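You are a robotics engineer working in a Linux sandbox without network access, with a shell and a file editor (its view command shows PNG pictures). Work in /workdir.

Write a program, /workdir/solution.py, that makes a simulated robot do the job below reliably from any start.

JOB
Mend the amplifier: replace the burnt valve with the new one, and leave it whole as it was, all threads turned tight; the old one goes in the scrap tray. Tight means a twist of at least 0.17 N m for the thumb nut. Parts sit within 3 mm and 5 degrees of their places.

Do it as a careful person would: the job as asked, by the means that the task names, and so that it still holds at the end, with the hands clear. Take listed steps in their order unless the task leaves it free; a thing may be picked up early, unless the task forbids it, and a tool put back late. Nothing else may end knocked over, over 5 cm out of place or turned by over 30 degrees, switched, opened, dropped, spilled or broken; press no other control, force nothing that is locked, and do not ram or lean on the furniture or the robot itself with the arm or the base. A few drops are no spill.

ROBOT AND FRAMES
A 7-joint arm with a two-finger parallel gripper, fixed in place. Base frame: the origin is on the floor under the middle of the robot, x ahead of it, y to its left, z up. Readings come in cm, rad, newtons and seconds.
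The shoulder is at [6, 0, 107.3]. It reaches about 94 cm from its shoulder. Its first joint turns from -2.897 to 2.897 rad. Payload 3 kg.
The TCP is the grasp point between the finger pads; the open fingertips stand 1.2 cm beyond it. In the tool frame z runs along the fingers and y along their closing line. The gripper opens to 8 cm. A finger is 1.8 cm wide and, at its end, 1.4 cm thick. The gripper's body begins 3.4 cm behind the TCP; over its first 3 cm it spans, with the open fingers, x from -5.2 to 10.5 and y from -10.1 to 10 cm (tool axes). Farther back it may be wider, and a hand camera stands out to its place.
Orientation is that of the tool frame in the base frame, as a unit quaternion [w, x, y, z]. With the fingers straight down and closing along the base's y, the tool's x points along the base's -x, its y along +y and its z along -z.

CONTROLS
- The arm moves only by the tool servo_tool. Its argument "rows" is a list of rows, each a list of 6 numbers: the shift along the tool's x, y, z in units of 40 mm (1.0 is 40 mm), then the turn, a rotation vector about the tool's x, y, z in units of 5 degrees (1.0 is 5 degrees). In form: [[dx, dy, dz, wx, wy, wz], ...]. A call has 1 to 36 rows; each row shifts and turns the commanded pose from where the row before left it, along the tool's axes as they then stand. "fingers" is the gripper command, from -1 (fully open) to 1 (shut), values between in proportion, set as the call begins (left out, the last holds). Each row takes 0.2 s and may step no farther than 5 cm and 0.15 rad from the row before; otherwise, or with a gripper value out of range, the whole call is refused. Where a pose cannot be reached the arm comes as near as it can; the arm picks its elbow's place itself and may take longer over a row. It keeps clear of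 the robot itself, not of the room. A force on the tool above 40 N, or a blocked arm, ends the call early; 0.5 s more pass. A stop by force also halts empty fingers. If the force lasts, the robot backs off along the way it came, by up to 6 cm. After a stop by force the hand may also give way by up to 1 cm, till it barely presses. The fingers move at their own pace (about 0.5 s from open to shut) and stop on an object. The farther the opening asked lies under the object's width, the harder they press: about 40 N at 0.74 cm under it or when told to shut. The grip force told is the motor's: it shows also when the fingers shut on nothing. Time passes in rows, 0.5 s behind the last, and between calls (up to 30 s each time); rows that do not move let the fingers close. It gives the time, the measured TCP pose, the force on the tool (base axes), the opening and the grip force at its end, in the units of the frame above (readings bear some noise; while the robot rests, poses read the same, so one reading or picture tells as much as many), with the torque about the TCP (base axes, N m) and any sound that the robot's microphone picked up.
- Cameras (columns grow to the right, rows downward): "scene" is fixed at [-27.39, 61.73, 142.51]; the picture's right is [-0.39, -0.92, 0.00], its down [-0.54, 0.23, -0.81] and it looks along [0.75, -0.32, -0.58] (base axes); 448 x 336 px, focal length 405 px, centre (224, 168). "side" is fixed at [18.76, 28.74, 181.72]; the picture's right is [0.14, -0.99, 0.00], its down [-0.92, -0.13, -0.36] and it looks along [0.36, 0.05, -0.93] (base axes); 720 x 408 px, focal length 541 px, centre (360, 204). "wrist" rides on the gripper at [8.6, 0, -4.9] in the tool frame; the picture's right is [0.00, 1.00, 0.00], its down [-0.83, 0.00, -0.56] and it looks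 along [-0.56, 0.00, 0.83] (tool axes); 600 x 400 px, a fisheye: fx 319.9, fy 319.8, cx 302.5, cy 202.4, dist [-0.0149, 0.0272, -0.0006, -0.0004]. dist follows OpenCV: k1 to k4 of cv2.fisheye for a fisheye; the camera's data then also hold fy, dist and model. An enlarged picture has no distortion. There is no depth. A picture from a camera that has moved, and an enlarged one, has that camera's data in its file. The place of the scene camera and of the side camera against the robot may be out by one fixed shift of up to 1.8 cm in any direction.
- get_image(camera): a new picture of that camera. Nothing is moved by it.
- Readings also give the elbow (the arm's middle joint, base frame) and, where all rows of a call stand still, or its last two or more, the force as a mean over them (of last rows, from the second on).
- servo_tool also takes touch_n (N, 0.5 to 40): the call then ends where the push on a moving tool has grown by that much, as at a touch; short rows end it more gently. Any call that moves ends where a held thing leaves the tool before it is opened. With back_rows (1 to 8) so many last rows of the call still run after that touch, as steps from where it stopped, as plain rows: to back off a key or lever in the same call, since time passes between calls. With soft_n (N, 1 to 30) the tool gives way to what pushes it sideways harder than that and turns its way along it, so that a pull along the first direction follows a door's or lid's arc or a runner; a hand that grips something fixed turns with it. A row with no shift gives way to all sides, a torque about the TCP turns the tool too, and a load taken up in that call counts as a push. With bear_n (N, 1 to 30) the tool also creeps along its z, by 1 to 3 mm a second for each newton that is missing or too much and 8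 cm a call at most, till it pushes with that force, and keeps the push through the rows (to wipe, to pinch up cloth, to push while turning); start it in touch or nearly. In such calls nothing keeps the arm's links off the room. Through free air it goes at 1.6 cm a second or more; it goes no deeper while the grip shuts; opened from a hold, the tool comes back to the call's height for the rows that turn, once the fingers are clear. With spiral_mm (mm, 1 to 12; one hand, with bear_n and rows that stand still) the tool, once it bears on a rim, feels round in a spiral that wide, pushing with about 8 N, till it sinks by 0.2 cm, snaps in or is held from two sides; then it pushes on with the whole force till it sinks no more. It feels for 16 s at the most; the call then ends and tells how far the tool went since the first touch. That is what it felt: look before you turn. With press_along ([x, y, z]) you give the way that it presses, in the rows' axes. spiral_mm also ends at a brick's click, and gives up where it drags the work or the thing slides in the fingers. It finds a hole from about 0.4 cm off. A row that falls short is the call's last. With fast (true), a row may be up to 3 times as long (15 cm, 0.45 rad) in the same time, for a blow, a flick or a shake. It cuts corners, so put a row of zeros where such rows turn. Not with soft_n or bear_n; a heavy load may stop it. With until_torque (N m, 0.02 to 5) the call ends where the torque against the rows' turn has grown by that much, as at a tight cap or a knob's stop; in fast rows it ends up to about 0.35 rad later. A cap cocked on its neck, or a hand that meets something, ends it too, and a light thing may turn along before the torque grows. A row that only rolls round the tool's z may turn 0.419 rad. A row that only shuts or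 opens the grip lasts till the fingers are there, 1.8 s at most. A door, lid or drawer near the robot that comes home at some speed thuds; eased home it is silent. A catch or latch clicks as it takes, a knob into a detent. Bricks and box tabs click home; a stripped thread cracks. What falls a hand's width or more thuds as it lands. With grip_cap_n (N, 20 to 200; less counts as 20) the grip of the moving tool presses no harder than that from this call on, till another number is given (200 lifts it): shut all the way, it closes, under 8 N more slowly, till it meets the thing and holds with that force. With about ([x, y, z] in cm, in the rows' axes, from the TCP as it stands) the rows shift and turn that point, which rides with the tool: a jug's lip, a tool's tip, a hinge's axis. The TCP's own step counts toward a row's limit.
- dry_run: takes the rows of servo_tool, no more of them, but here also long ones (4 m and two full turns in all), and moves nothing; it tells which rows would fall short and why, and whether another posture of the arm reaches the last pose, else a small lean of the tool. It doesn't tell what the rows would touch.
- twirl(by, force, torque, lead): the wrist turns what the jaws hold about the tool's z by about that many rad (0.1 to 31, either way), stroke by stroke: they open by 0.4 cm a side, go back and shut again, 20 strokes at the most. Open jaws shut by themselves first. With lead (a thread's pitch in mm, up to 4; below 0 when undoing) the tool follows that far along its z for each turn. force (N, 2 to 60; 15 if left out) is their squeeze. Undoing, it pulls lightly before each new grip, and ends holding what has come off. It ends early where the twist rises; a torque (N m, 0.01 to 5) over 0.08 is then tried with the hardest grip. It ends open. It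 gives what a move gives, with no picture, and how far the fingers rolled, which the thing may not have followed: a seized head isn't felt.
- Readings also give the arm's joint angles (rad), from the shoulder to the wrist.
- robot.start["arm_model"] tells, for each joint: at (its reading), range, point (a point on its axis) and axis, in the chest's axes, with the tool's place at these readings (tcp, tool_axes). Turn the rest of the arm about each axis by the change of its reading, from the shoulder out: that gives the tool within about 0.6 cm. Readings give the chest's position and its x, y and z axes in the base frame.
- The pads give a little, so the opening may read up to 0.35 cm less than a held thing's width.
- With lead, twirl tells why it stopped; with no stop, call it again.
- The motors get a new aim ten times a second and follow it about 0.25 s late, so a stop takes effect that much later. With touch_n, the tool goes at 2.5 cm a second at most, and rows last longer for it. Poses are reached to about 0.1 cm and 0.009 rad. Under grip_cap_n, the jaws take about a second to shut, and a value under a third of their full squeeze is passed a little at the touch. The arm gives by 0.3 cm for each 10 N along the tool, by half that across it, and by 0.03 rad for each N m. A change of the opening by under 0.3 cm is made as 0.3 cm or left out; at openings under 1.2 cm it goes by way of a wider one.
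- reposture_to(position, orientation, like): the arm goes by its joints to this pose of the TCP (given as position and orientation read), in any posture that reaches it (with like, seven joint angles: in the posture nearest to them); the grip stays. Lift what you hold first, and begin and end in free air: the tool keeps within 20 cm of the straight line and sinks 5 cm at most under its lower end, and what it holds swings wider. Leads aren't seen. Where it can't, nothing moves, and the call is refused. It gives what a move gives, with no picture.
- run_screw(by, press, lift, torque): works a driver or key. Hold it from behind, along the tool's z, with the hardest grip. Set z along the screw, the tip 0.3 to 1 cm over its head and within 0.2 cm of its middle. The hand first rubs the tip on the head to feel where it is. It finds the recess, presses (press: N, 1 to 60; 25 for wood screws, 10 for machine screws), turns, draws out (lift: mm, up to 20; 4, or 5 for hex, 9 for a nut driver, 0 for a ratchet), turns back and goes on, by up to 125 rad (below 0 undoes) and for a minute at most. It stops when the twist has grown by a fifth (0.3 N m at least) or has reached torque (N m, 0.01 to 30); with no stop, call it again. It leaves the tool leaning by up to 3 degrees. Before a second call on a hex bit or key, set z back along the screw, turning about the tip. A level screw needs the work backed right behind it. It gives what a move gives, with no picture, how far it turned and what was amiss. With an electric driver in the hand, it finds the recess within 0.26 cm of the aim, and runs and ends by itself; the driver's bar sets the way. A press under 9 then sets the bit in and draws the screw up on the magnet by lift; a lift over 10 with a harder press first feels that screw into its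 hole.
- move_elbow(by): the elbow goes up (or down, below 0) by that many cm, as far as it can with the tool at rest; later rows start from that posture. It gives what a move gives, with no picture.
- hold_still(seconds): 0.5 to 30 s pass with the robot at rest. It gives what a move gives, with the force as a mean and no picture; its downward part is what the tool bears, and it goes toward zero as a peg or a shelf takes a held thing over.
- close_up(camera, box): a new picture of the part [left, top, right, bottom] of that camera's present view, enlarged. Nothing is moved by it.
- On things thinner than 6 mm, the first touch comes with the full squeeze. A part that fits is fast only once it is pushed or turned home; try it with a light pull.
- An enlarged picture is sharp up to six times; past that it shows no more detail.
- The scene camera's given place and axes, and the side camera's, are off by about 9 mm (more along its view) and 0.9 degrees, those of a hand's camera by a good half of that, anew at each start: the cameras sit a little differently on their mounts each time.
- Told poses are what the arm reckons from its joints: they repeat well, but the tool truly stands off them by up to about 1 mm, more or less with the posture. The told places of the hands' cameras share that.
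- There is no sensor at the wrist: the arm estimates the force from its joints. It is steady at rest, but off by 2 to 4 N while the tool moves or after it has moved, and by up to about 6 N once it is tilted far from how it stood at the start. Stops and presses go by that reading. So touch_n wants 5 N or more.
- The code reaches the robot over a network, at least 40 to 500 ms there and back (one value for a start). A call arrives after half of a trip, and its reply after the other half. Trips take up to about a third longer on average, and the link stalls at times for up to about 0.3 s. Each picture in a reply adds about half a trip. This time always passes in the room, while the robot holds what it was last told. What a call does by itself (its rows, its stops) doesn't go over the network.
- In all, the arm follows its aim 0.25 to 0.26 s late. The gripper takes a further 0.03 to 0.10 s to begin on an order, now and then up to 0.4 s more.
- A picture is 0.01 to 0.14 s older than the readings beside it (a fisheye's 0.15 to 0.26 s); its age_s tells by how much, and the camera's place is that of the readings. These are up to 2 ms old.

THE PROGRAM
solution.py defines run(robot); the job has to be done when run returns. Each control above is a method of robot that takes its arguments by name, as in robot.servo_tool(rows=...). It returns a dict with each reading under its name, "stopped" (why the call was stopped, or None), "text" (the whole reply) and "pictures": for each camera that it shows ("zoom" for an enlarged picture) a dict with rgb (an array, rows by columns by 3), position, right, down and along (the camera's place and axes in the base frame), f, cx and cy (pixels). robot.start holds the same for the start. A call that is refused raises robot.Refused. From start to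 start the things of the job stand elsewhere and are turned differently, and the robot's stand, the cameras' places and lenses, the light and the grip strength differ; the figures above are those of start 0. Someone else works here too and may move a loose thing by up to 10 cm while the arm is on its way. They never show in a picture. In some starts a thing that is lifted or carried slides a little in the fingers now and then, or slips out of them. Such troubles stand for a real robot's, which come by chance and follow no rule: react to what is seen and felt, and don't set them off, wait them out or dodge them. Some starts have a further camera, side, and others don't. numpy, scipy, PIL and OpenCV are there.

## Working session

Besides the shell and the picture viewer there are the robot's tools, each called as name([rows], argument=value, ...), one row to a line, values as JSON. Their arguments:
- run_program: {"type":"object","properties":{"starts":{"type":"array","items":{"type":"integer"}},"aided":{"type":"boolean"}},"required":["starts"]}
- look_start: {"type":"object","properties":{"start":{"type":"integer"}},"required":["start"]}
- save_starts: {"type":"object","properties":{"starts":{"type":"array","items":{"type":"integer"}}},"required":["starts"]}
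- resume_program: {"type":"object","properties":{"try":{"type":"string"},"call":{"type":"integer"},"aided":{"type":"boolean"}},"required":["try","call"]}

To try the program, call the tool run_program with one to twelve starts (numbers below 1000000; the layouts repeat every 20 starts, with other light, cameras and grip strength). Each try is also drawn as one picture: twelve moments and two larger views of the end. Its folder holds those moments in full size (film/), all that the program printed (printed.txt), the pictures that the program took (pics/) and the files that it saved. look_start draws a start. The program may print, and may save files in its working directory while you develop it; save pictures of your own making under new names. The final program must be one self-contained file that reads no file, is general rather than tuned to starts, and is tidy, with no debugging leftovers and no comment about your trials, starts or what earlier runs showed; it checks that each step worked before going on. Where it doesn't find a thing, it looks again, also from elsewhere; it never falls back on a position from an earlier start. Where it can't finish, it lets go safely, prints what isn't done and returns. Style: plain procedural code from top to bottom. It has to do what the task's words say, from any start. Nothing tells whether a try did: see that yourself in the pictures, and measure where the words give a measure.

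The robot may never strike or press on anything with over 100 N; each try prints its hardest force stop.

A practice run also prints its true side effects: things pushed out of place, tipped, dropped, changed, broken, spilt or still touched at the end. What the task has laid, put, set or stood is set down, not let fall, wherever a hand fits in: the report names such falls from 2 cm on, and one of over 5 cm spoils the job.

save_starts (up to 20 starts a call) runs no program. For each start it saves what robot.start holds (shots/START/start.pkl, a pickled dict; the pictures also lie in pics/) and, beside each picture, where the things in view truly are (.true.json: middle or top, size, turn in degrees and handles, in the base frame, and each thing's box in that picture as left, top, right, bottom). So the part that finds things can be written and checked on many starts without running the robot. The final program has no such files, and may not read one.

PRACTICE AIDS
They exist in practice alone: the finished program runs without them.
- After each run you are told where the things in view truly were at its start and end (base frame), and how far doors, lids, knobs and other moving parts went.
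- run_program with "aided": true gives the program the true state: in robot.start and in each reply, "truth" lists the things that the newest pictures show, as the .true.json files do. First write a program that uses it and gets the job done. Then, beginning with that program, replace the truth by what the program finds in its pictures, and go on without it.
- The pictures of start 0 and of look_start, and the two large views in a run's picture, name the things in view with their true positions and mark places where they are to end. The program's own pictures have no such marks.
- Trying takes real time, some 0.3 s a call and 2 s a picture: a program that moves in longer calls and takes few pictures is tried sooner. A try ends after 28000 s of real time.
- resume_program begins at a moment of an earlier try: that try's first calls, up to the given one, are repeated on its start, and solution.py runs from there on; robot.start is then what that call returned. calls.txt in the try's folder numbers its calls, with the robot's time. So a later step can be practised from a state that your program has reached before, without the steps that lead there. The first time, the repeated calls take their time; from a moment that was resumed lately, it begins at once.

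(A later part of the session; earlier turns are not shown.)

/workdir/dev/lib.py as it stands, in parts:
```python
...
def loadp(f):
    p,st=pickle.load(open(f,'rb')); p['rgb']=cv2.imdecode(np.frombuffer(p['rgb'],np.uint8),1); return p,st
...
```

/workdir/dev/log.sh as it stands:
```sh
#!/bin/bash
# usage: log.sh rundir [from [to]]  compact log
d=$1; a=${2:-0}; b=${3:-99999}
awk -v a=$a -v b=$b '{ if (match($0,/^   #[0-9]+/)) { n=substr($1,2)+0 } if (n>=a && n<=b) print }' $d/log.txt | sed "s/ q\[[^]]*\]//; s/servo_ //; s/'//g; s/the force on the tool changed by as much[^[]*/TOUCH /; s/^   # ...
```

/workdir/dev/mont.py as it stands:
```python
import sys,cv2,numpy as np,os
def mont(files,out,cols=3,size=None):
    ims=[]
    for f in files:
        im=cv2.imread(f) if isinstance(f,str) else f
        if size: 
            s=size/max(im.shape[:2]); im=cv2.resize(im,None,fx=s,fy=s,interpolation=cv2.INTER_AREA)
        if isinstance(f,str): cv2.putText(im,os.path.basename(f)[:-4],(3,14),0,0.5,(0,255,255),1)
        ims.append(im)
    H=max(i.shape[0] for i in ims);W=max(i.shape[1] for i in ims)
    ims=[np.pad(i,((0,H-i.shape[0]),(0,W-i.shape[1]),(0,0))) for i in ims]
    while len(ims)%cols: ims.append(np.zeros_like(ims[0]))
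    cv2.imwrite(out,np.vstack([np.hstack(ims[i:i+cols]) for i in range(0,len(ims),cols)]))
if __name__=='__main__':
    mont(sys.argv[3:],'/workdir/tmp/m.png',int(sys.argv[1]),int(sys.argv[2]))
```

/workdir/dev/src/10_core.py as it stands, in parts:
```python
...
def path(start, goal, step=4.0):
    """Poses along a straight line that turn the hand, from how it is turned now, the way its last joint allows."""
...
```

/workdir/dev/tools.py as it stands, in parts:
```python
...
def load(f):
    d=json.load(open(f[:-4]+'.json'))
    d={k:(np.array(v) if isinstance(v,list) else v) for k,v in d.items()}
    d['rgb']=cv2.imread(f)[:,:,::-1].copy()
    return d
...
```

View /workdir/tmp/all_side_0.png

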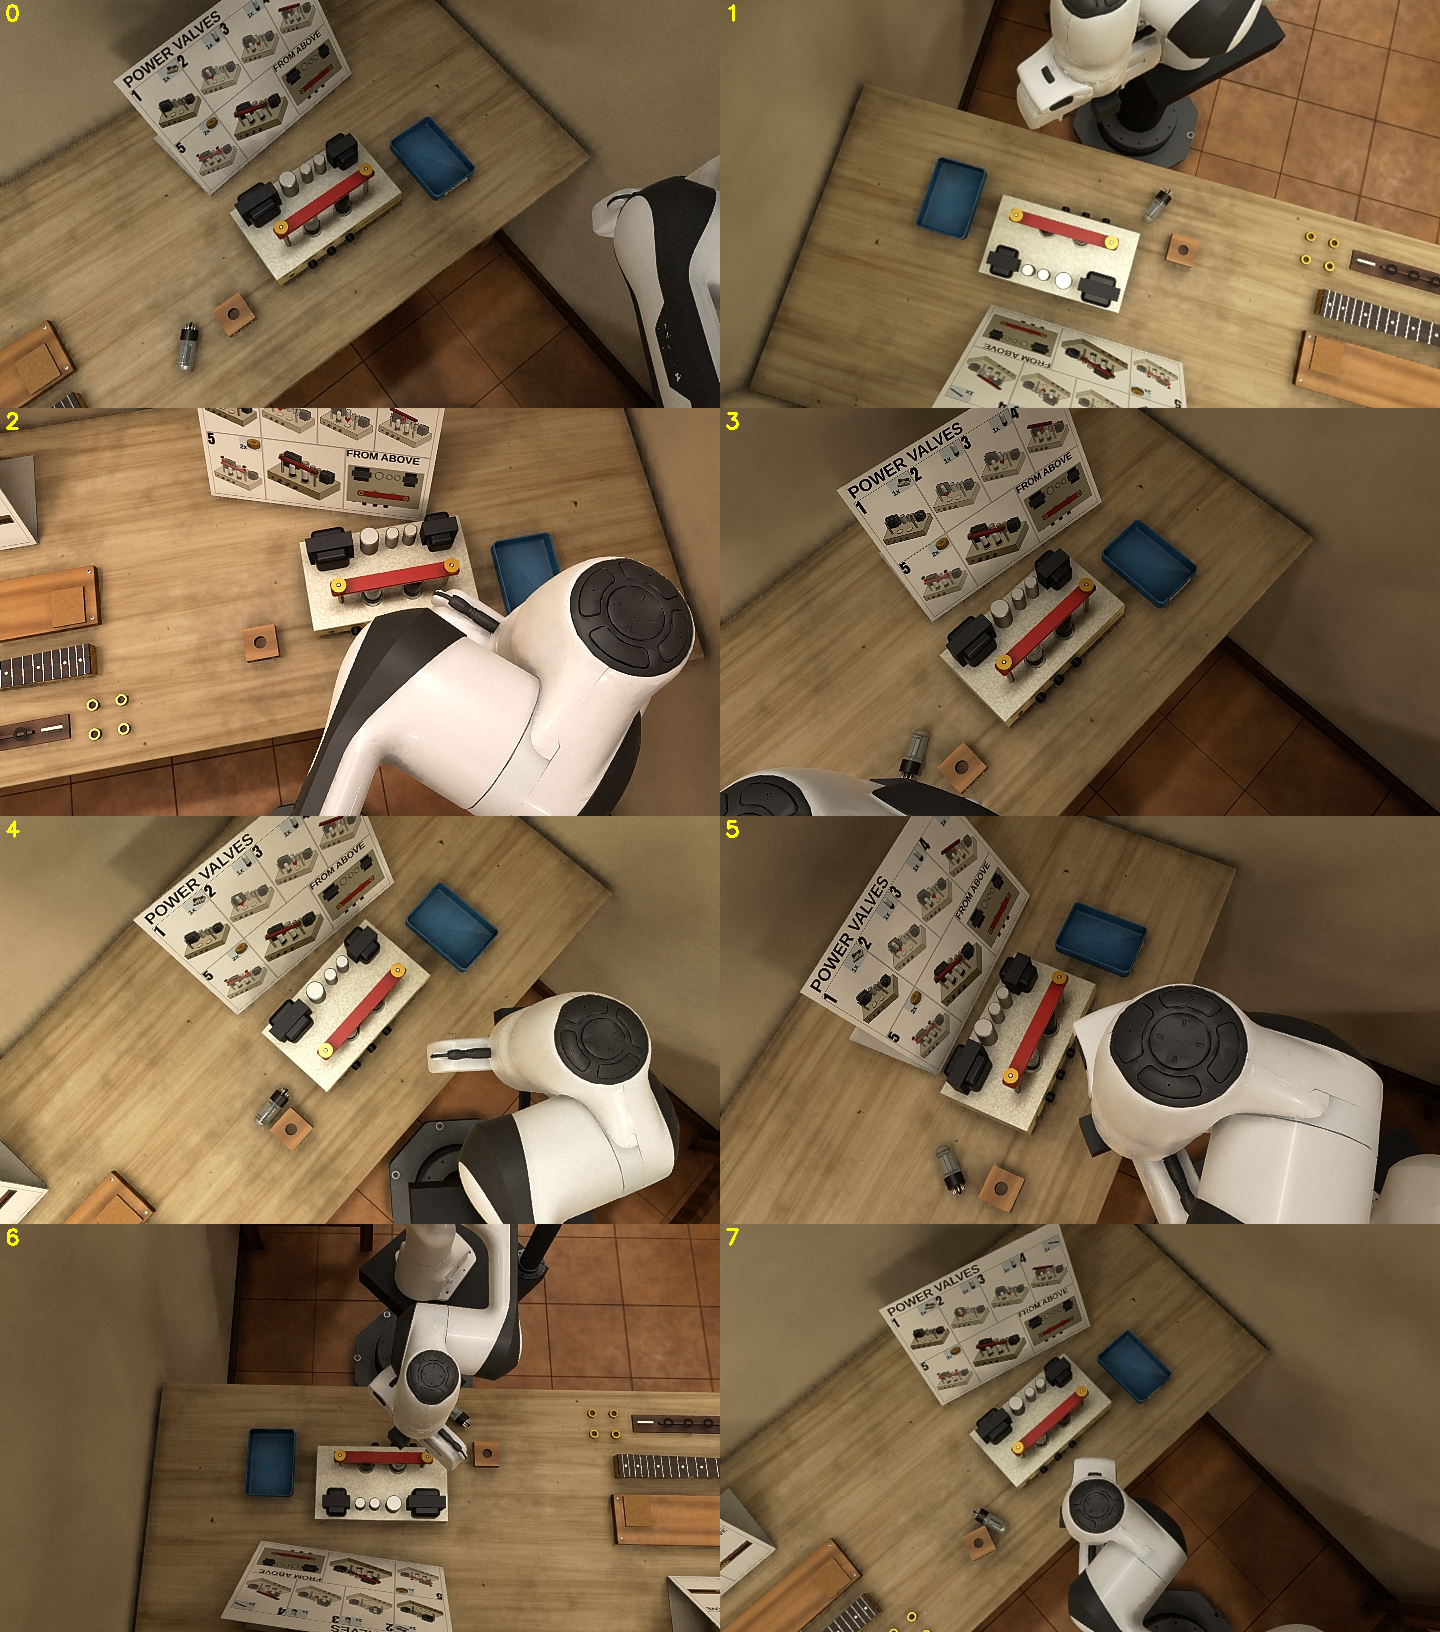

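```bash
cd /workdir && time python3 tmp/t10.py && W=220 dev/log.sh runs/029_start13 60 200 | head -80
```

```text
#60 92s {rows: 3} -> [-17.93,5.59,7.09] F[-0.3,-0.9,0.4] Mz0.05 w0.00 g25 [travel<stroke]
#61 97s {rows: 21,touch_n: 6} -> [-18.04,5.57,4.68] F[-1.1,-0.6,1.9] Mz0.08 w0.00 g25 stopped in row 21: TOUCH [feel<stroke]
#62 98s {rows: 5,touch_n: 6} -> [-18.01,5.52,4.7] F[-1.1,-1.2,2.1] Mz0.03 w0.00 g25 stopped in row 4: TOUCH [feel<stroke]
#63 99s {rows: 1} -> [-18.03,5.51,4.68] F[-1.9,-2.0,4.3] Mz0.05 w0.00 g25 [stroke]
#64 104s {rows: 21} -> [-20.99,5.39,4.57] F[0.1,-1.5,-0.1] Mz0.03 w0.00 g25 [stroke]
#65 105s hold_s {seconds: 0.5} -> [-20.97,5.4,4.58] F[0.0,-1.5,-0.1] Mz0.03 w0.00 g24 [rest<look<stroke]
#66 get_image {camera: wrist} [look<stroke]
#67 108s {rows: 6} -> [-20.97,5.41,5.16] F[-0.7,-0.8,0.5] Mz-0.03 w0.00 g25 [stroke]
#68 109s {rows: 2} -> [-20.93,5.38,7.16] F[-1.0,-1.1,0.0] Mz-0.13 w0.00 g25 [rise<stroke]
#69 110s {rows: 1,fingers: -1.0} -> [-21.02,5.38,7.13] F[-0.6,-0.6,0.5] Mz-0.11 w8.00 g0 [fingers<stroke]
#70 112s {rows: 5} -> [-21.03,5.28,19.51] F[-0.5,-0.3,0.4] Mz0.07 w8.00 g0 [travel<look_down<locate]
#71 115s {rows: 7} -> [-12.1,7.47,19.47] F[0.5,0.3,0.2] Mz0.11 w8.00 g0 [travel<look_down<locate]
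#72 116s hold_s {seconds: 0.5} -> [-12.1,7.48,19.49] F[0.3,0.3,0.2] Mz0.14 w8.00 g0 [rest<look<look_down]
#73 get_image {camera: wrist} [look<look_down<locate]
locate new valve [-18.07 7.54 1.55] -84.3 0.77
moved [0.37 0.07 0. ] turned 0.7
stroke [-3. -0.3 0. ] at [1.9 0.3 3. ] z [ 0.33 0.09 -0.94] y [-0.26 0.97 0. ]
#74 119s {rows: 1,fingers: 1.0} -> [-12.05,7.55,19.59] F[0.4,0.4,0.4] Mz0.04 w0.00 g26 [fingers<stroke]
#75 121s {rows: 7} -> [-17.53,5.71,19.6] F[-0.2,-0.6,0.3] Mz0.01 w0.00 g26 [travel<stroke]
#76 123s {rows: 7} -> [-17.52,5.71,7.01] F[0.3,-0.2,0.7] Mz-0.01 w0.00 g26 [travel<stroke]
#77 128s {rows: 20,touch_n: 6} -> [-17.57,5.69,4.6] F[-0.1,-1.2,2.2] Mz0.00 w0.00 g26 stopped in row 20: TOUCH [feel<stroke]
#78 132s {rows: 20,bear_n: 5,press_along: [np.float64(0.34540933795009976),np.float64(0.002096347993766956),np.float64(0.9384497826639222)]} -> [-20.58,5.31,4.19] F[0.4,0.0,3.7] Mz0.01 w0.00 g27 [stroke]
#79 133s hold_s {seconds: 0.5} -> [-20.6,5.3,4.19] F[0.5,0.1,4.0] Mz-0.03 w0.00 g27 [rest<look<stroke]
#80 get_image {camera: wrist} [look<stroke]
#81 136s {rows: 6} -> [-20.52,5.29,4.65] F[-0.2,-0.2,1.3] Mz-0.06 w0.00 g27 [stroke]
#82 137s {rows: 2} -> [-20.51,5.27,6.63] F[0.7,-0.9,0.4] Mz0.02 w0.00 g27 [rise<stroke]
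#83 138s {rows: 1,fingers: -1.0} -> [-20.53,5.29,6.66] F[0.6,-1.0,1.1] Mz0.09 w8.00 g0 [fingers<stroke]
#84 140s {rows: 6} -> [-20.49,5.26,19.47] F[-0.2,-0.7,1.0] Mz0.02 w8.00 g0 [travel<look_down<locate]
#85 142s {rows: 7} -> [-11.64,7.57,19.58] F[0.1,-0.9,0.1] Mz0.04 w8.00 g0 [travel<look_down<locate]
#86 143s hold_s {seconds: 0.5} -> [-11.62,7.6,19.58] F[-0.2,-0.9,0.0] Mz0.06 w8.00 g0 [rest<look<look_down]
#87 get_image {camera: wrist} [look<look_down<locate]
locate new valve [-19.53 7.55 1.55] -81.7 0.77
moved [-1.46 0.01 0. ] turned 2.6
stroke [-3. -0.4 0. ] at [2.1 0.6 2.9] z [ 0.17 -0. -0.98] y [0. 1. 0.]
#88 146s {rows: 1,fingers: 1.0} -> [-11.62,7.6,19.58] F[0.0,-0.8,0.1] Mz0.09 w0.00 g26 [fingers<stroke]
#89 148s {rows: 4} -> [-18.44,5.56,19.58] F[0.3,-0.6,0.3] Mz-0.14 w0.00 g26 [travel<stroke]
#90 150s {rows: 7} -> [-18.87,5.54,6.91] F[-0.8,0.1,0.6] Mz0.06 w0.00 g26 [travel<stroke]
#91 155s {rows: 20,touch_n: 6} -> [-18.61,5.54,4.55] F[0.6,-1.9,1.2] Mz-0.02 w0.00 g26 stopped in row 20: TOUCH [feel<stroke]
#92 156s {rows: 1} -> [-18.62,5.53,4.54] F[0.1,-2.1,2.6] Mz-0.02 w0.00 g26 [stroke]
#93 161s {rows: 20} -> [-21.63,5.13,4.46] F[0.8,-0.2,0.2] Mz0.03 w0.00 g26 [stroke]
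#94 162s hold_s {seconds: 0.5} -> [-21.62,5.13,4.47] F[0.5,-0.2,0.2] Mz0.04 w0.00 g26 [rest<look<stroke]
#95 get_image {camera: wrist} [look<stroke]
#96 164s {rows: 6} -> [-21.59,5.16,5.06] F[0.2,-0.6,0.1] Mz0.02 w0.00 g26 [stroke]
#97 165s {rows: 2} -> [-21.56,5.12,7.02] F[0.7,-0.9,1.1] Mz0.08 w0.00 g26 [rise<stroke]
#98 166s {rows: 1,fingers: -1.0} -> [-21.56,5.13,7.03] F[0.7,-0.6,1.3] Mz0.10 w8.00 g0 [fingers<stroke]
#99 168s {rows: 6} -> [-21.68,5.1,19.67] F[0.8,0.5,0.9] Mz0.02 w8.00 g0 [travel<look_down<locate]
#100 170s {rows: 4} -> [-13.13,7.59,19.65] F[0.3,0.0,-0.8] Mz-0.02 w8.00 g0 [travel<look_down<locate]
#101 171s hold_s {seconds: 0.5} -> [-13.14,7.59,19.62] F[0.4,0.1,-0.8] Mz-0.03 w8.00 g0 [rest<look<look_down]
#102 get_image {camera: wrist} [look<look_down<locate]
locate new valve [-20.47 7.63 1.55] -81.2 0.75
moved [-0.94 0.08 0. ] turned 0.5
real	0m4.709s
user	0m4.791s
sys	0m0.116s
```

View /workdir/tmp/m.png

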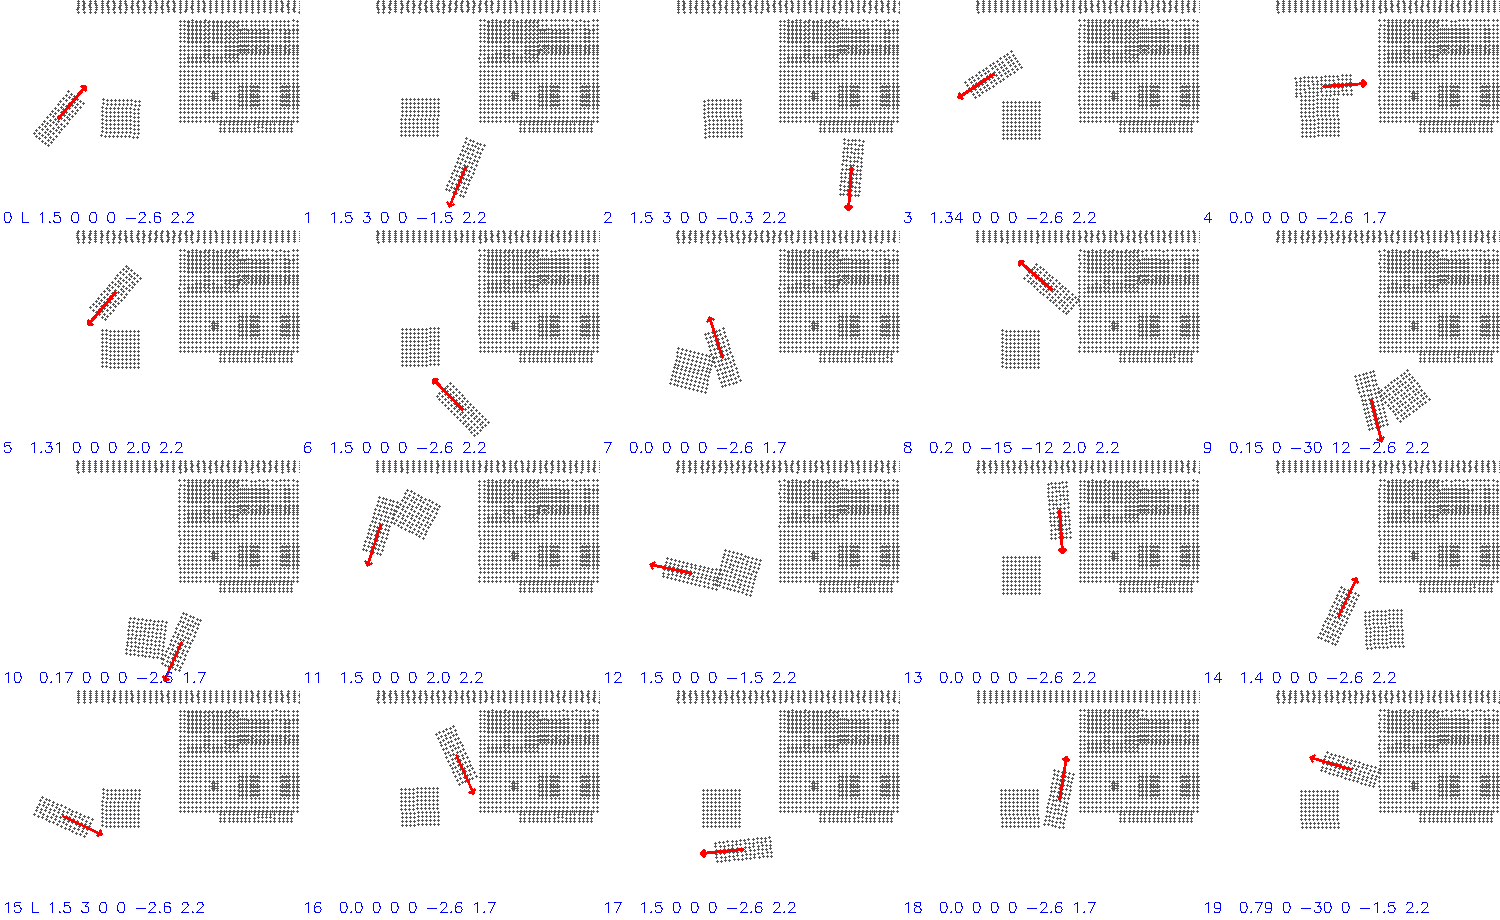

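```bash
cd /workdir && for s in 1 2 3 4 5 6 7 9 10 11 12 14; do echo "== $s"; W=170 dev/log.sh runs/028_start$s | grep twirl | sed 's/{by.*} //; s/\[twirl.*//; s/Mz.* w/w/'| cut -c1-110; done; python3 - <<'P'
import sys; sys.path.insert(0,'dev')
from lib import *
fs=sorted(glob.glob('runs/028_start2/p*.pkl'))
p,st=loadp(fs[-1]); print(st['who'])
for t in st['truth']: print(t)
P
```

```text
== 1
#89 206s twirl -> [-9.19,-0.02,16.67] F[0.9,-0.7,1.0] w3.79 g0 
#90 278s twirl -> [-9.2,0.02,17.03] F[0.0,-1.9,-0.7] w3.79 g0 
#91 322s twirl -> [-9.19,-0.02,17.61] F[0.6,-0.5,-0.9] w2.38 g19 it has come off its thread and is still held 
#106 418s twirl -> [9.19,0.03,16.51] F[1.2,-1.5,0.7] w3.79 g0 
#107 491s twirl -> [9.22,-0.02,16.73] F[0.7,0.0,1.2] w3.79 g0 
#108 535s twirl -> [9.16,0.02,17.26] F[1.0,-1.8,0.1] w2.38 g19 it has come off its thread and is still held 
== 2
#91 204s twirl -> [-9.19,-0.03,16.73] F[0.4,0.7,-0.3] w3.84 g0 
#92 275s twirl -> [-9.21,-0.01,16.96] F[2.3,3.6,0.1] w3.84 g0 
#93 319s twirl -> [-9.23,-0.05,17.59] F[1.8,1.8,0.0] w2.44 g18 it has come off its thread and is still held 
#105 403s twirl -> [9.2,-0.04,16.58] F[2.1,0.9,0.9] w3.78 g0 
#106 476s twirl -> [9.21,-0.05,16.85] F[0.1,0.8,1.9] w3.78 g0 
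#107 519s twirl -> [9.2,-0.08,17.46] F[2.7,2.2,1.0] w2.38 g17 it has come off its thread and is still held 
== 3
#91 196s twirl -> [-9.19,0.01,16.68] F[-0.7,0.4,0.8] w3.80 g0 
#92 270s twirl -> [-9.23,0.02,16.91] F[-0.6,0.6,0.4] w3.80 g0 
#93 328s twirl -> [-9.16,0.01,17.61] F[-0.8,1.6,0.5] w2.38 g19 it has come off its thread and is still held 
#110 425s twirl -> [9.19,0.01,16.61] F[-0.2,0.6,1.9] w3.80 g0 
#111 500s twirl -> [9.22,0.02,16.89] F[-0.6,0.2,-0.1] w3.80 g0 
#112 546s twirl -> [9.2,-0.07,17.47] F[0.2,-0.2,-0.9] w2.38 g18 it has come off its thread and is still held 
== 4
#89 201s twirl -> [-9.22,0.02,16.55] F[1.2,-0.5,-0.1] w3.78 g0 
#90 273s twirl -> [-9.2,-0.03,16.92] F[0.5,-1.0,0.2] w3.78 g0 
#91 345s twirl -> [-9.26,-0.05,17.18] F[1.1,0.6,1.0] w3.78 g0 
#92 376s twirl -> [-9.24,-0.06,17.77] F[0.6,1.9,-1.2] w2.37 g17 it has come off its thread and is still held 
#110 474s twirl -> [9.23,0.08,16.66] F[1.1,-1.6,0.1] w3.81 g0 
#111 547s twirl -> [9.2,0.0,16.81] F[0.7,-1.9,-0.4] w3.78 g0 
#112 591s twirl -> [9.15,-0.0,17.46] F[0.0,0.5,-0.2] w2.37 g21 it has come off its thread and is still held 
== 5
#88 186s twirl -> [-9.17,-0.05,16.67] F[0.3,-2.1,1.5] w3.80 g0 
#89 257s twirl -> [-9.19,-0.04,16.83] F[1.3,-1.3,-0.7] w3.80 g0 
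#90 301s twirl -> [-9.21,-0.02,17.52] F[1.8,-2.6,0.0] w2.38 g21 it has come off its thread and is still held 
#105 395s twirl -> [9.19,-0.01,16.6] F[1.8,-1.9,0.1] w3.80 g0 
#106 467s twirl -> [9.2,-0.01,16.85] F[0.5,-0.8,-0.5] w3.80 g0 
#107 524s twirl -> [9.2,-0.01,17.64] F[0.3,-0.7,-1.4] w2.38 g21 it has come off its thread and is still held 
== 6
#89 187s twirl -> [-9.21,0.01,16.64] F[-0.7,0.7,-0.9] w3.78 g0 
#90 258s twirl -> [-9.21,-0.01,16.91] F[-1.2,0.4,-0.1] w3.78 g0 
#91 302s twirl -> [-9.24,-0.01,17.45] F[0.7,2.1,-1.6] w2.38 g19 it has come off its thread and is still held 
#107 403s twirl -> [9.18,-0.01,16.59] F[-0.2,-0.2,-1.2] w3.82 g0 
#108 475s twirl -> [9.19,0.02,16.83] F[0.0,0.5,-0.2] w3.78 g0 
#109 506s twirl -> [9.21,-0.05,17.35] F[-0.7,-0.5,-2.0] w2.38 g18 it has come off its thread and is still held
== 7
#91 206s twirl -> [-9.19,-0.02,16.55] F[-1.4,0.1,-0.9] w3.80 g0 
#92 280s twirl -> [-9.2,0.02,16.82] F[-0.8,0.4,-0.3] w3.80 g0 
#93 325s twirl -> [-9.18,-0.02,17.46] F[-2.5,0.1,0.1] w2.38 g20 it has come off its thread and is still held 
#107 419s twirl -> [9.2,-0.01,16.73] F[-0.6,-0.8,-0.4] w3.80 g0 
#108 494s twirl -> [9.22,-0.01,17.05] F[-2.8,1.2,-1.4] w3.80 g0 
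#109 539s twirl -> [9.19,0.02,17.63] F[-2.1,0.4,-1.5] w2.38 g20 it has come off its thread and is still held 
== 9
#88 192s twirl -> [-9.22,0.04,16.63] F[-1.8,-1.0,0.4] w3.80 g0 
#89 266s twirl -> [-9.2,-0.01,16.91] F[-0.5,-0.3,0.9] w3.80 g0 
#90 311s twirl -> [-9.2,-0.06,17.52] F[0.2,-0.5,-0.5] w2.38 g17 it has come off its thread and is still held 
#105 405s twirl -> [9.21,-0.01,16.53] F[-0.2,-1.2,0.0] w3.83 g0 
#106 479s twirl -> [9.19,-0.04,16.8] F[0.1,-1.0,2.6] w3.80 g0 
#107 525s twirl -> [9.22,-0.03,17.46] F[-1.0,-1.4,-1.2] w2.38 g18 it has come off its thread and is still held
== 10
#94 191s twirl -> [-9.26,0.04,16.94] F[0.8,1.7,-1.2] w3.78 g0 
#95 265s twirl -> [-9.23,-0.01,17.6] F[-0.1,0.9,1.2] w3.75 g0 
#96 310s twirl -> [-9.28,-0.06,18.35] F[0.4,0.7,-0.8] w2.34 g20 it has come off its thread and is still held 
== 11
#91 199s twirl -> [-9.22,0.02,16.59] F[-1.5,3.2,3.2] w3.82 g0 
#92 270s twirl -> [-9.19,-0.06,16.84] F[-0.4,2.8,2.4] w3.78 g0 
#93 327s twirl -> [-9.27,-0.03,17.51] F[-2.7,2.9,1.5] w2.38 g17 it has come off its thread and is still held 
#109 419s twirl -> [9.2,-0.03,16.75] F[-0.5,1.7,1.0] w3.78 g0 
#110 490s twirl -> [9.19,-0.08,17.01] F[-0.3,1.2,1.7] w3.78 g0 
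#111 534s twirl -> [9.28,-0.1,17.66] F[-1.7,2.3,-1.1] w2.38 g18 it has come off its thread and is still held 
== 12
#89 191s twirl -> [-9.19,-0.01,16.79] F[-1.8,0.3,-1.1] w3.78 g0 
#90 264s twirl -> [-9.17,-0.04,17.17] F[-0.7,0.7,-1.1] w3.78 g0 
#91 308s twirl -> [-9.22,-0.05,17.9] F[-0.6,0.2,-2.2] w2.35 g21 it has come off its thread and is still held 
#107 399s twirl -> [9.22,-0.0,16.79] F[-1.2,0.3,-2.0] w3.83 g0 
#108 472s twirl -> [9.19,0.02,17.21] F[0.9,1.1,-0.6] w3.83 g0 
#109 516s twirl -> [9.19,-0.04,17.8] F[-1.1,0.2,-1.4] w2.42 g20 it has come off its thread and is still held 
== 14
#91 190s twirl -> [-9.19,0.03,16.83] F[-1.0,0.1,0.6] w3.84 g0 
#92 261s twirl -> [-9.19,-0.03,17.3] F[-0.7,-0.2,-0.3] w3.82 g0 
#93 304s twirl -> [-9.24,-0.0,18.03] F[-1.7,1.0,0.8] w2.40 g18 it has come off its thread and is still held 
#110 397s twirl -> [9.21,-0.02,16.76] F[-0.8,0.9,0.7] w3.79 g0 
#111 470s twirl -> [9.2,-0.07,17.16] F[-1.3,0.0,1.0] w3.79 g0 
#112 513s twirl -> [9.16,-0.02,17.81] F[-0.4,0.2,1.4] w2.38 g18 it has come off its thread and is still held 
look<look_past<look_down<locate<stand_new_valve<carry_out<carry_out
{'name': 'retainer bar', 'centre': [78.0, -14.6, 74.5], 'size': [21.2, 2.4, 1.0], 'yaw': -45.0, 'tilt': 0, 'foot_top_z': [74.0, 75.0]}
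{'name': 'valve', 'centre': [61.3, 24.7, 83.2], 'size': [3.2, 3.2, 9.1], 'yaw': -45.0, 'tilt': 0, 'foot_top_z': [78.6, 87.7]}
{'name': 'valve', 'centre': [53.3, 15.8, 75.5], 'size': [3.2, 3.2, 9.1], 'yaw': -43.0, 'tilt': 92, 'foot_top_z': [73.5, 77.6]}
{'name': 'thumb nut', 'centre': [48.9, 39.2, 74.6], 'size': [2.5, 2.5, 1.3], 'yaw': -12.0, 'tilt': 180, 'foot_top_z': [74.0, 75.3]}
{'name': 'thumb nut', 'centre': [63.3, 1.7, 74.6], 'size': [2.5, 2.5, 1.3], 'yaw': 75.0, 'tilt': 0, 'foot_top_z': [74.0, 75.3]}
{'name': 'burnt valve', 'centre': [82.1, 3.1, 75.9], 'size': [3.2, 3.2, 9.1], 'yaw': 151.0, 'tilt': 93, 'foot_top_z': [73.6, 78.3]}
{'name': 'scrap tray', 'top': [81.5, 3.0, 74.4], 'size': [10.4, 15.4], 'yaw': -45.0}
{'name': 'valve amplifier', 'centre': [66.2, 24.5, 82.1], 'size': [30.0, 18.4, 16.3], 'yaw': -45.0, 'tilt': 0, 'foot_top_z': [74.0, 90.3]}
{'name': 'scrap tray', 'centre': [81.5, 3.0, 75.5], 'size': [11.0, 16.0, 3.0], 'yaw': -45.0, 'tilt': 0, 'foot_top_z': [74.0, 77.0]}
{'name': 'valve holder', 'centre': [43.3, 37.0, 75.1], 'size': [6.0, 6.0, 2.2], 'yaw': -45.0, 'tilt': 0, 'foot_top_z': [74.0, 76.2]}
```

```bash
cd /workdir && cat > tmp/inhand.py <<'P'
import sys; sys.path.insert(0,'/workdir/dev')
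from lib import *
def rel(st):
    g=st['grip']; p=st['position']; R=st['frame']; want=p+R@g.position
    key={'bar':'retainer bar','old valve':'burnt valve','new valve':'valve'}.get(st['holding'],'thumb nut')
    c=[t for t in st['truth'] if t['name']==key and 'centre' in t]
    if not c: return None
    t=min(c,key=lambda t:np.linalg.norm(np.array(t['centre'])-want))
    F=R@g.frame
    if 'valve' in key:
        ax=F[:,0] if g.sort.half[0]>4 else -F[:,2]; tilt=math.degrees(math.acos(np.clip(-ax[2],-1,1)))
    else: tilt=math.degrees(math.acos(np.clip(F[2,2],-1,1)))
    return ((np.array(t['centre'])-want)@R).round(2), t['tilt'], round(tilt)
if __name__=='__main__':
  for run in sys.argv[1:]:
    out=[]
    for f in sorted(glob.glob(run+'/p[0-9]*.pkl'),key=lambda f:int(os.path.basename(f)[1:-4])):
        p,st=pickle.load(open(f,'rb'))
        if st.get('holding') and 'truth' in st:
            r=rel(st)
            if r: out.append('%s %s %s %d/%d'%(os.path.basename(f)[1:-4],st['holding'][:5],' '.join('%.1f'%x for x in r[0]),r[1],r[2]))
    print(run[5:],' | '.join(out))
P
python3 tmp/inhand.py runs/028_start* runs/027_start0
```

```text
028_start1 097 left  0.0 -0.0 0.2 2/0 | 114 right 0.0 -0.0 -0.1 1/0 | 125 bar -0.0 -0.0 0.0 0/0 | 130 bar 0.0 0.0 0.3 2/0 | 149 old v -0.0 -0.0 0.0 0/0 | 152 old v -0.0 0.0 0.0 0/0 | 157 old v -0.0 -0.0 -0.0 68/68
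028_start10 103 left  -0.0 0.3 1.0 2/0 | 111 left  0.1 0.2 0.9 2/0 | 118 left  -0.0 0.2 0.8 2/0 | 125 left  -0.0 0.2 0.8 1/0
028_start11 100 left  0.0 0.0 0.1 2/0 | 118 right -0.0 0.1 0.2 2/0 | 130 bar -0.0 0.0 0.1 0/0 | 136 bar 0.0 0.0 0.1 0/0 | 157 old v 0.0 -0.0 0.0 0/0 | 160 old v 0.1 -0.0 0.1 0/0 | 166 old v 0.2 0.0 0.1 74/74
028_start12 098 left  0.0 0.1 0.5 2/0 | 116 right -0.0 0.1 0.5 1/0 | 127 bar 0.1 0.0 0.1 0/0 | 132 bar 0.1 0.1 0.0 0/0 | 150 old v 0.0 -0.2 0.0 0/0 | 153 old v 0.0 -0.2 -0.0 1/0 | 159 old v -0.0 0.1 -0.1 75/74
028_start14 100 left  0.0 0.1 0.6 0/0 | 119 right -0.0 0.1 0.3 1/0 | 130 bar 0.1 0.0 0.0 0/0 | 135 bar 0.1 0.0 0.0 1/0 | 153 old v 0.1 -0.1 -0.1 0/0 | 156 old v 0.1 -0.2 -0.0 1/0 | 162 old v -0.1 0.1 -0.0 69/68
028_start2 114 right 0.0 0.0 0.1 2/0 | 124 bar -0.0 -0.1 0.0 0/0 | 130 bar -0.0 0.0 0.0 0/0 | 148 old v -0.0 0.0 0.0 0/0 | 151 old v 0.1 0.0 0.1 0/0 | 157 old v 0.0 -0.0 0.1 69/68
028_start3 100 left  -0.1 0.0 0.3 1/0 | 119 right -0.0 0.0 0.0 2/0 | 130 bar -0.1 -0.0 0.1 0/0 | 136 bar -0.0 0.0 -0.0 1/0 | 157 old v 0.0 0.0 -0.0 0/0 | 160 old v 0.0 0.1 0.0 0/0 | 166 old v 0.0 -0.0 0.0 74/74
028_start4 099 left  -0.1 -0.0 0.3 2/0 | 119 right -0.1 -0.0 0.0 1/0 | 131 bar 0.1 0.0 0.0 0/0 | 137 bar 0.1 0.1 0.0 0/0 | 158 old v -0.0 -0.1 -0.1 0/0 | 161 old v 0.0 -0.0 0.1 0/0 | 167 old v -0.0 -0.0 -0.0 68/68
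028_start5 096 left  0.0 0.1 -0.0 2/0 | 114 right 0.1 0.1 0.1 1/0 | 126 bar 0.1 -0.0 -0.1 1/0 | 132 bar 0.1 0.0 -0.1 0/0 | 151 old v -0.1 -0.1 -0.1 0/0 | 154 old v -0.0 -0.0 -0.0 0/0 | 159 old v 0.0 -0.0 -0.1 74/74
028_start6 098 left  0.0 -0.1 -0.0 1/0 | 116 right 0.0 0.0 -0.1 0/0 | 127 bar 0.1 0.0 0.0 0/0 | 133 bar 0.0 0.1 0.1 0/0 | 154 old v -0.0 -0.0 -0.0 0/0 | 157 old v -0.0 0.0 0.0 0/0 | 162 old v -0.0 -0.0 0.1 68/68
028_start7 099 left  0.0 0.0 0.0 1/0 | 115 right 0.0 0.0 0.3 0/0 | 126 bar -0.0 0.1 0.0 0/0 | 131 bar 0.0 0.0 0.1 0/0 | 149 old v -0.0 0.1 -0.0 0/0 | 152 old v 0.1 0.0 -0.0 1/0 | 158 old v 0.0 0.0 -0.1 69/68
028_start9 097 left  -0.1 0.0 0.1 1/0 | 114 right -0.0 0.0 0.1 1/0 | 124 bar 0.0 0.0 0.1 0/0 | 129 bar 0.0 -0.0 0.1 0/0 | 147 old v -0.0 0.0 0.1 0/0 | 150 old v 0.0 0.0 0.1 1/0 | 156 old v -0.1 -0.0 0.1 69/68
027_start0 151 old v -0.1 -0.0 -0.0 0/0 | 154 old v -0.0 0.0 -0.1 0/0 | 160 old v 0.0 -0.1 -0.1 62/62 | 181 new v -0.0 0.0 0.0 91/92 | 186 new v -0.0 0.1 0.0 1/0 | 203 new v 0.0 -0.0 0.0 0/0 | 209 new v 0.0 0.1 0.0 0/0 | 236 bar -0.1 0.0 -0.0 0/0 | 241 bar -0.1 -0.0 -0.0 0/0 | 260 left  0.1 -0.1 -0.1 0/0 | 266 left  -0.0 0.0 0.0 0/0 | 286 right -0.1 0.0 -0.1 1/0 | 291 right -0.1 0.0 -0.0 1/0
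```

```bash
cd /workdir && W=200 dev/log.sh runs/028_start2 92 104; cat runs/028_start2/printed.txt; ls runs/028_start2; grep -n "twirl" runs/028_start2/calls.txt | head -3
```

```text
#92 275s twirl {by: -31,force: 20,lead: -1.0} -> [-9.21,-0.01,16.96] F[2.3,3.6,0.1] Mz-0.10 w3.84 g0 [twirl<take_nut_off]
#93 319s twirl {by: -31,force: 20,lead: -1.0} -> [-9.23,-0.05,17.59] F[1.8,1.8,0.0] Mz-0.22 w2.44 g18 it has come off its thread and is still held [twirl<take_nut_off]
#94 320s {rows: 1,fingers: 1.0} -> [-9.23,-0.05,17.58] F[1.9,1.8,0.1] Mz-0.22 w2.40 g36 [fingers<grip<take_nut_off]
#95 321s {rows: 2} -> [-9.26,-0.02,20.1] F[-0.5,2.1,1.5] Mz-0.06 w2.40 g36 [rise<take_nut_off]
park left nut [-40. 6. 1.4]
#96 322s move_e {by: 30} -> [-9.26,-0.02,20.04] F[-0.6,2.4,1.2] Mz-0.07 w2.40 g36 [travel<set_down<park]
#97 324s {rows: 11} -> [-20.81,2.15,20.06] F[0.6,2.1,0.0] Mz-0.01 w0.00 g29 stopped in row 5: the held thing left the tool; the commanded pose is now the measured one thud [travel<set_down<park]
!!! mishap the left nut slipped out of the fingers
#98 325s {rows: 1,fingers: -0.12} -> [-20.84,2.15,20.06] F[1.0,1.5,1.3] Mz0.01 w4.48 g0 [fingers]
#99 326s {rows: 3} -> [-20.81,2.16,23.08] F[-0.4,1.2,1.9] Mz-0.28 w4.48 g0 []
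=== step take_nut_off (-1,)
=== STATE 6 call 99
=== step take_nut_off (1,)
#100 328s {rows: 1,fingers: 0.0} -> [-20.83,2.17,23.07] F[-0.4,1.4,2.0] Mz-0.28 w3.98 g0 [fingers<reach_for<take_nut_off]
#101 329s move_e {by: 30} -> [-20.82,2.16,23.07] F[-0.5,0.7,1.5] Mz-0.14 w3.98 g0 [travel<reach_for<take_nut_off]
#102 334s {rows: 24} -> [9.12,-0.05,23.05] F[0.8,2.3,0.4] Mz0.04 w3.98 g0 [travel<reach_for<take_nut_off]
#103 336s {rows: 2} -> [9.14,-0.0,20.84] F[1.8,-0.3,0.5] Mz-0.06 w3.98 g0 [travel<reach_for<take_nut_off]
#104 339s {rows: 15,touch_n: 6} -> [9.19,0.01,16.44] F[1.3,4.0,2.6] Mz-0.04 w3.98 g0 [feel<reach_for<take_nut_off]
the left nut slipped out of the fingers; trying again
not done: stand_new_valve restaging is needed
calls.txt
film
film.png
log.txt
p004.pkl
p007.pkl
p010.pkl
p013.pkl
p016.pkl
p019.pkl
p022.pkl
p025.pkl
p028.pkl
p039.pkl
p041.pkl
p044.pkl
p047.pkl
p051.pkl
p114.pkl
p124.pkl
p130.pkl
p137.pkl
p141.pkl
p148.pkl
p151.pkl
p157.pkl
p166.pkl
p170.pkl
pics
printed.txt
solution.py
state_01.pkl
state_02.pkl
state_03.pkl
state_04.pkl
state_05.pkl
state_06.pkl
state_07.pkl
state_08.pkl
state_09.pkl
state_10.pkl
91:91 204.0 s twirl
92:92 275.4 s twirl
93:93 319.1 s twirl
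```

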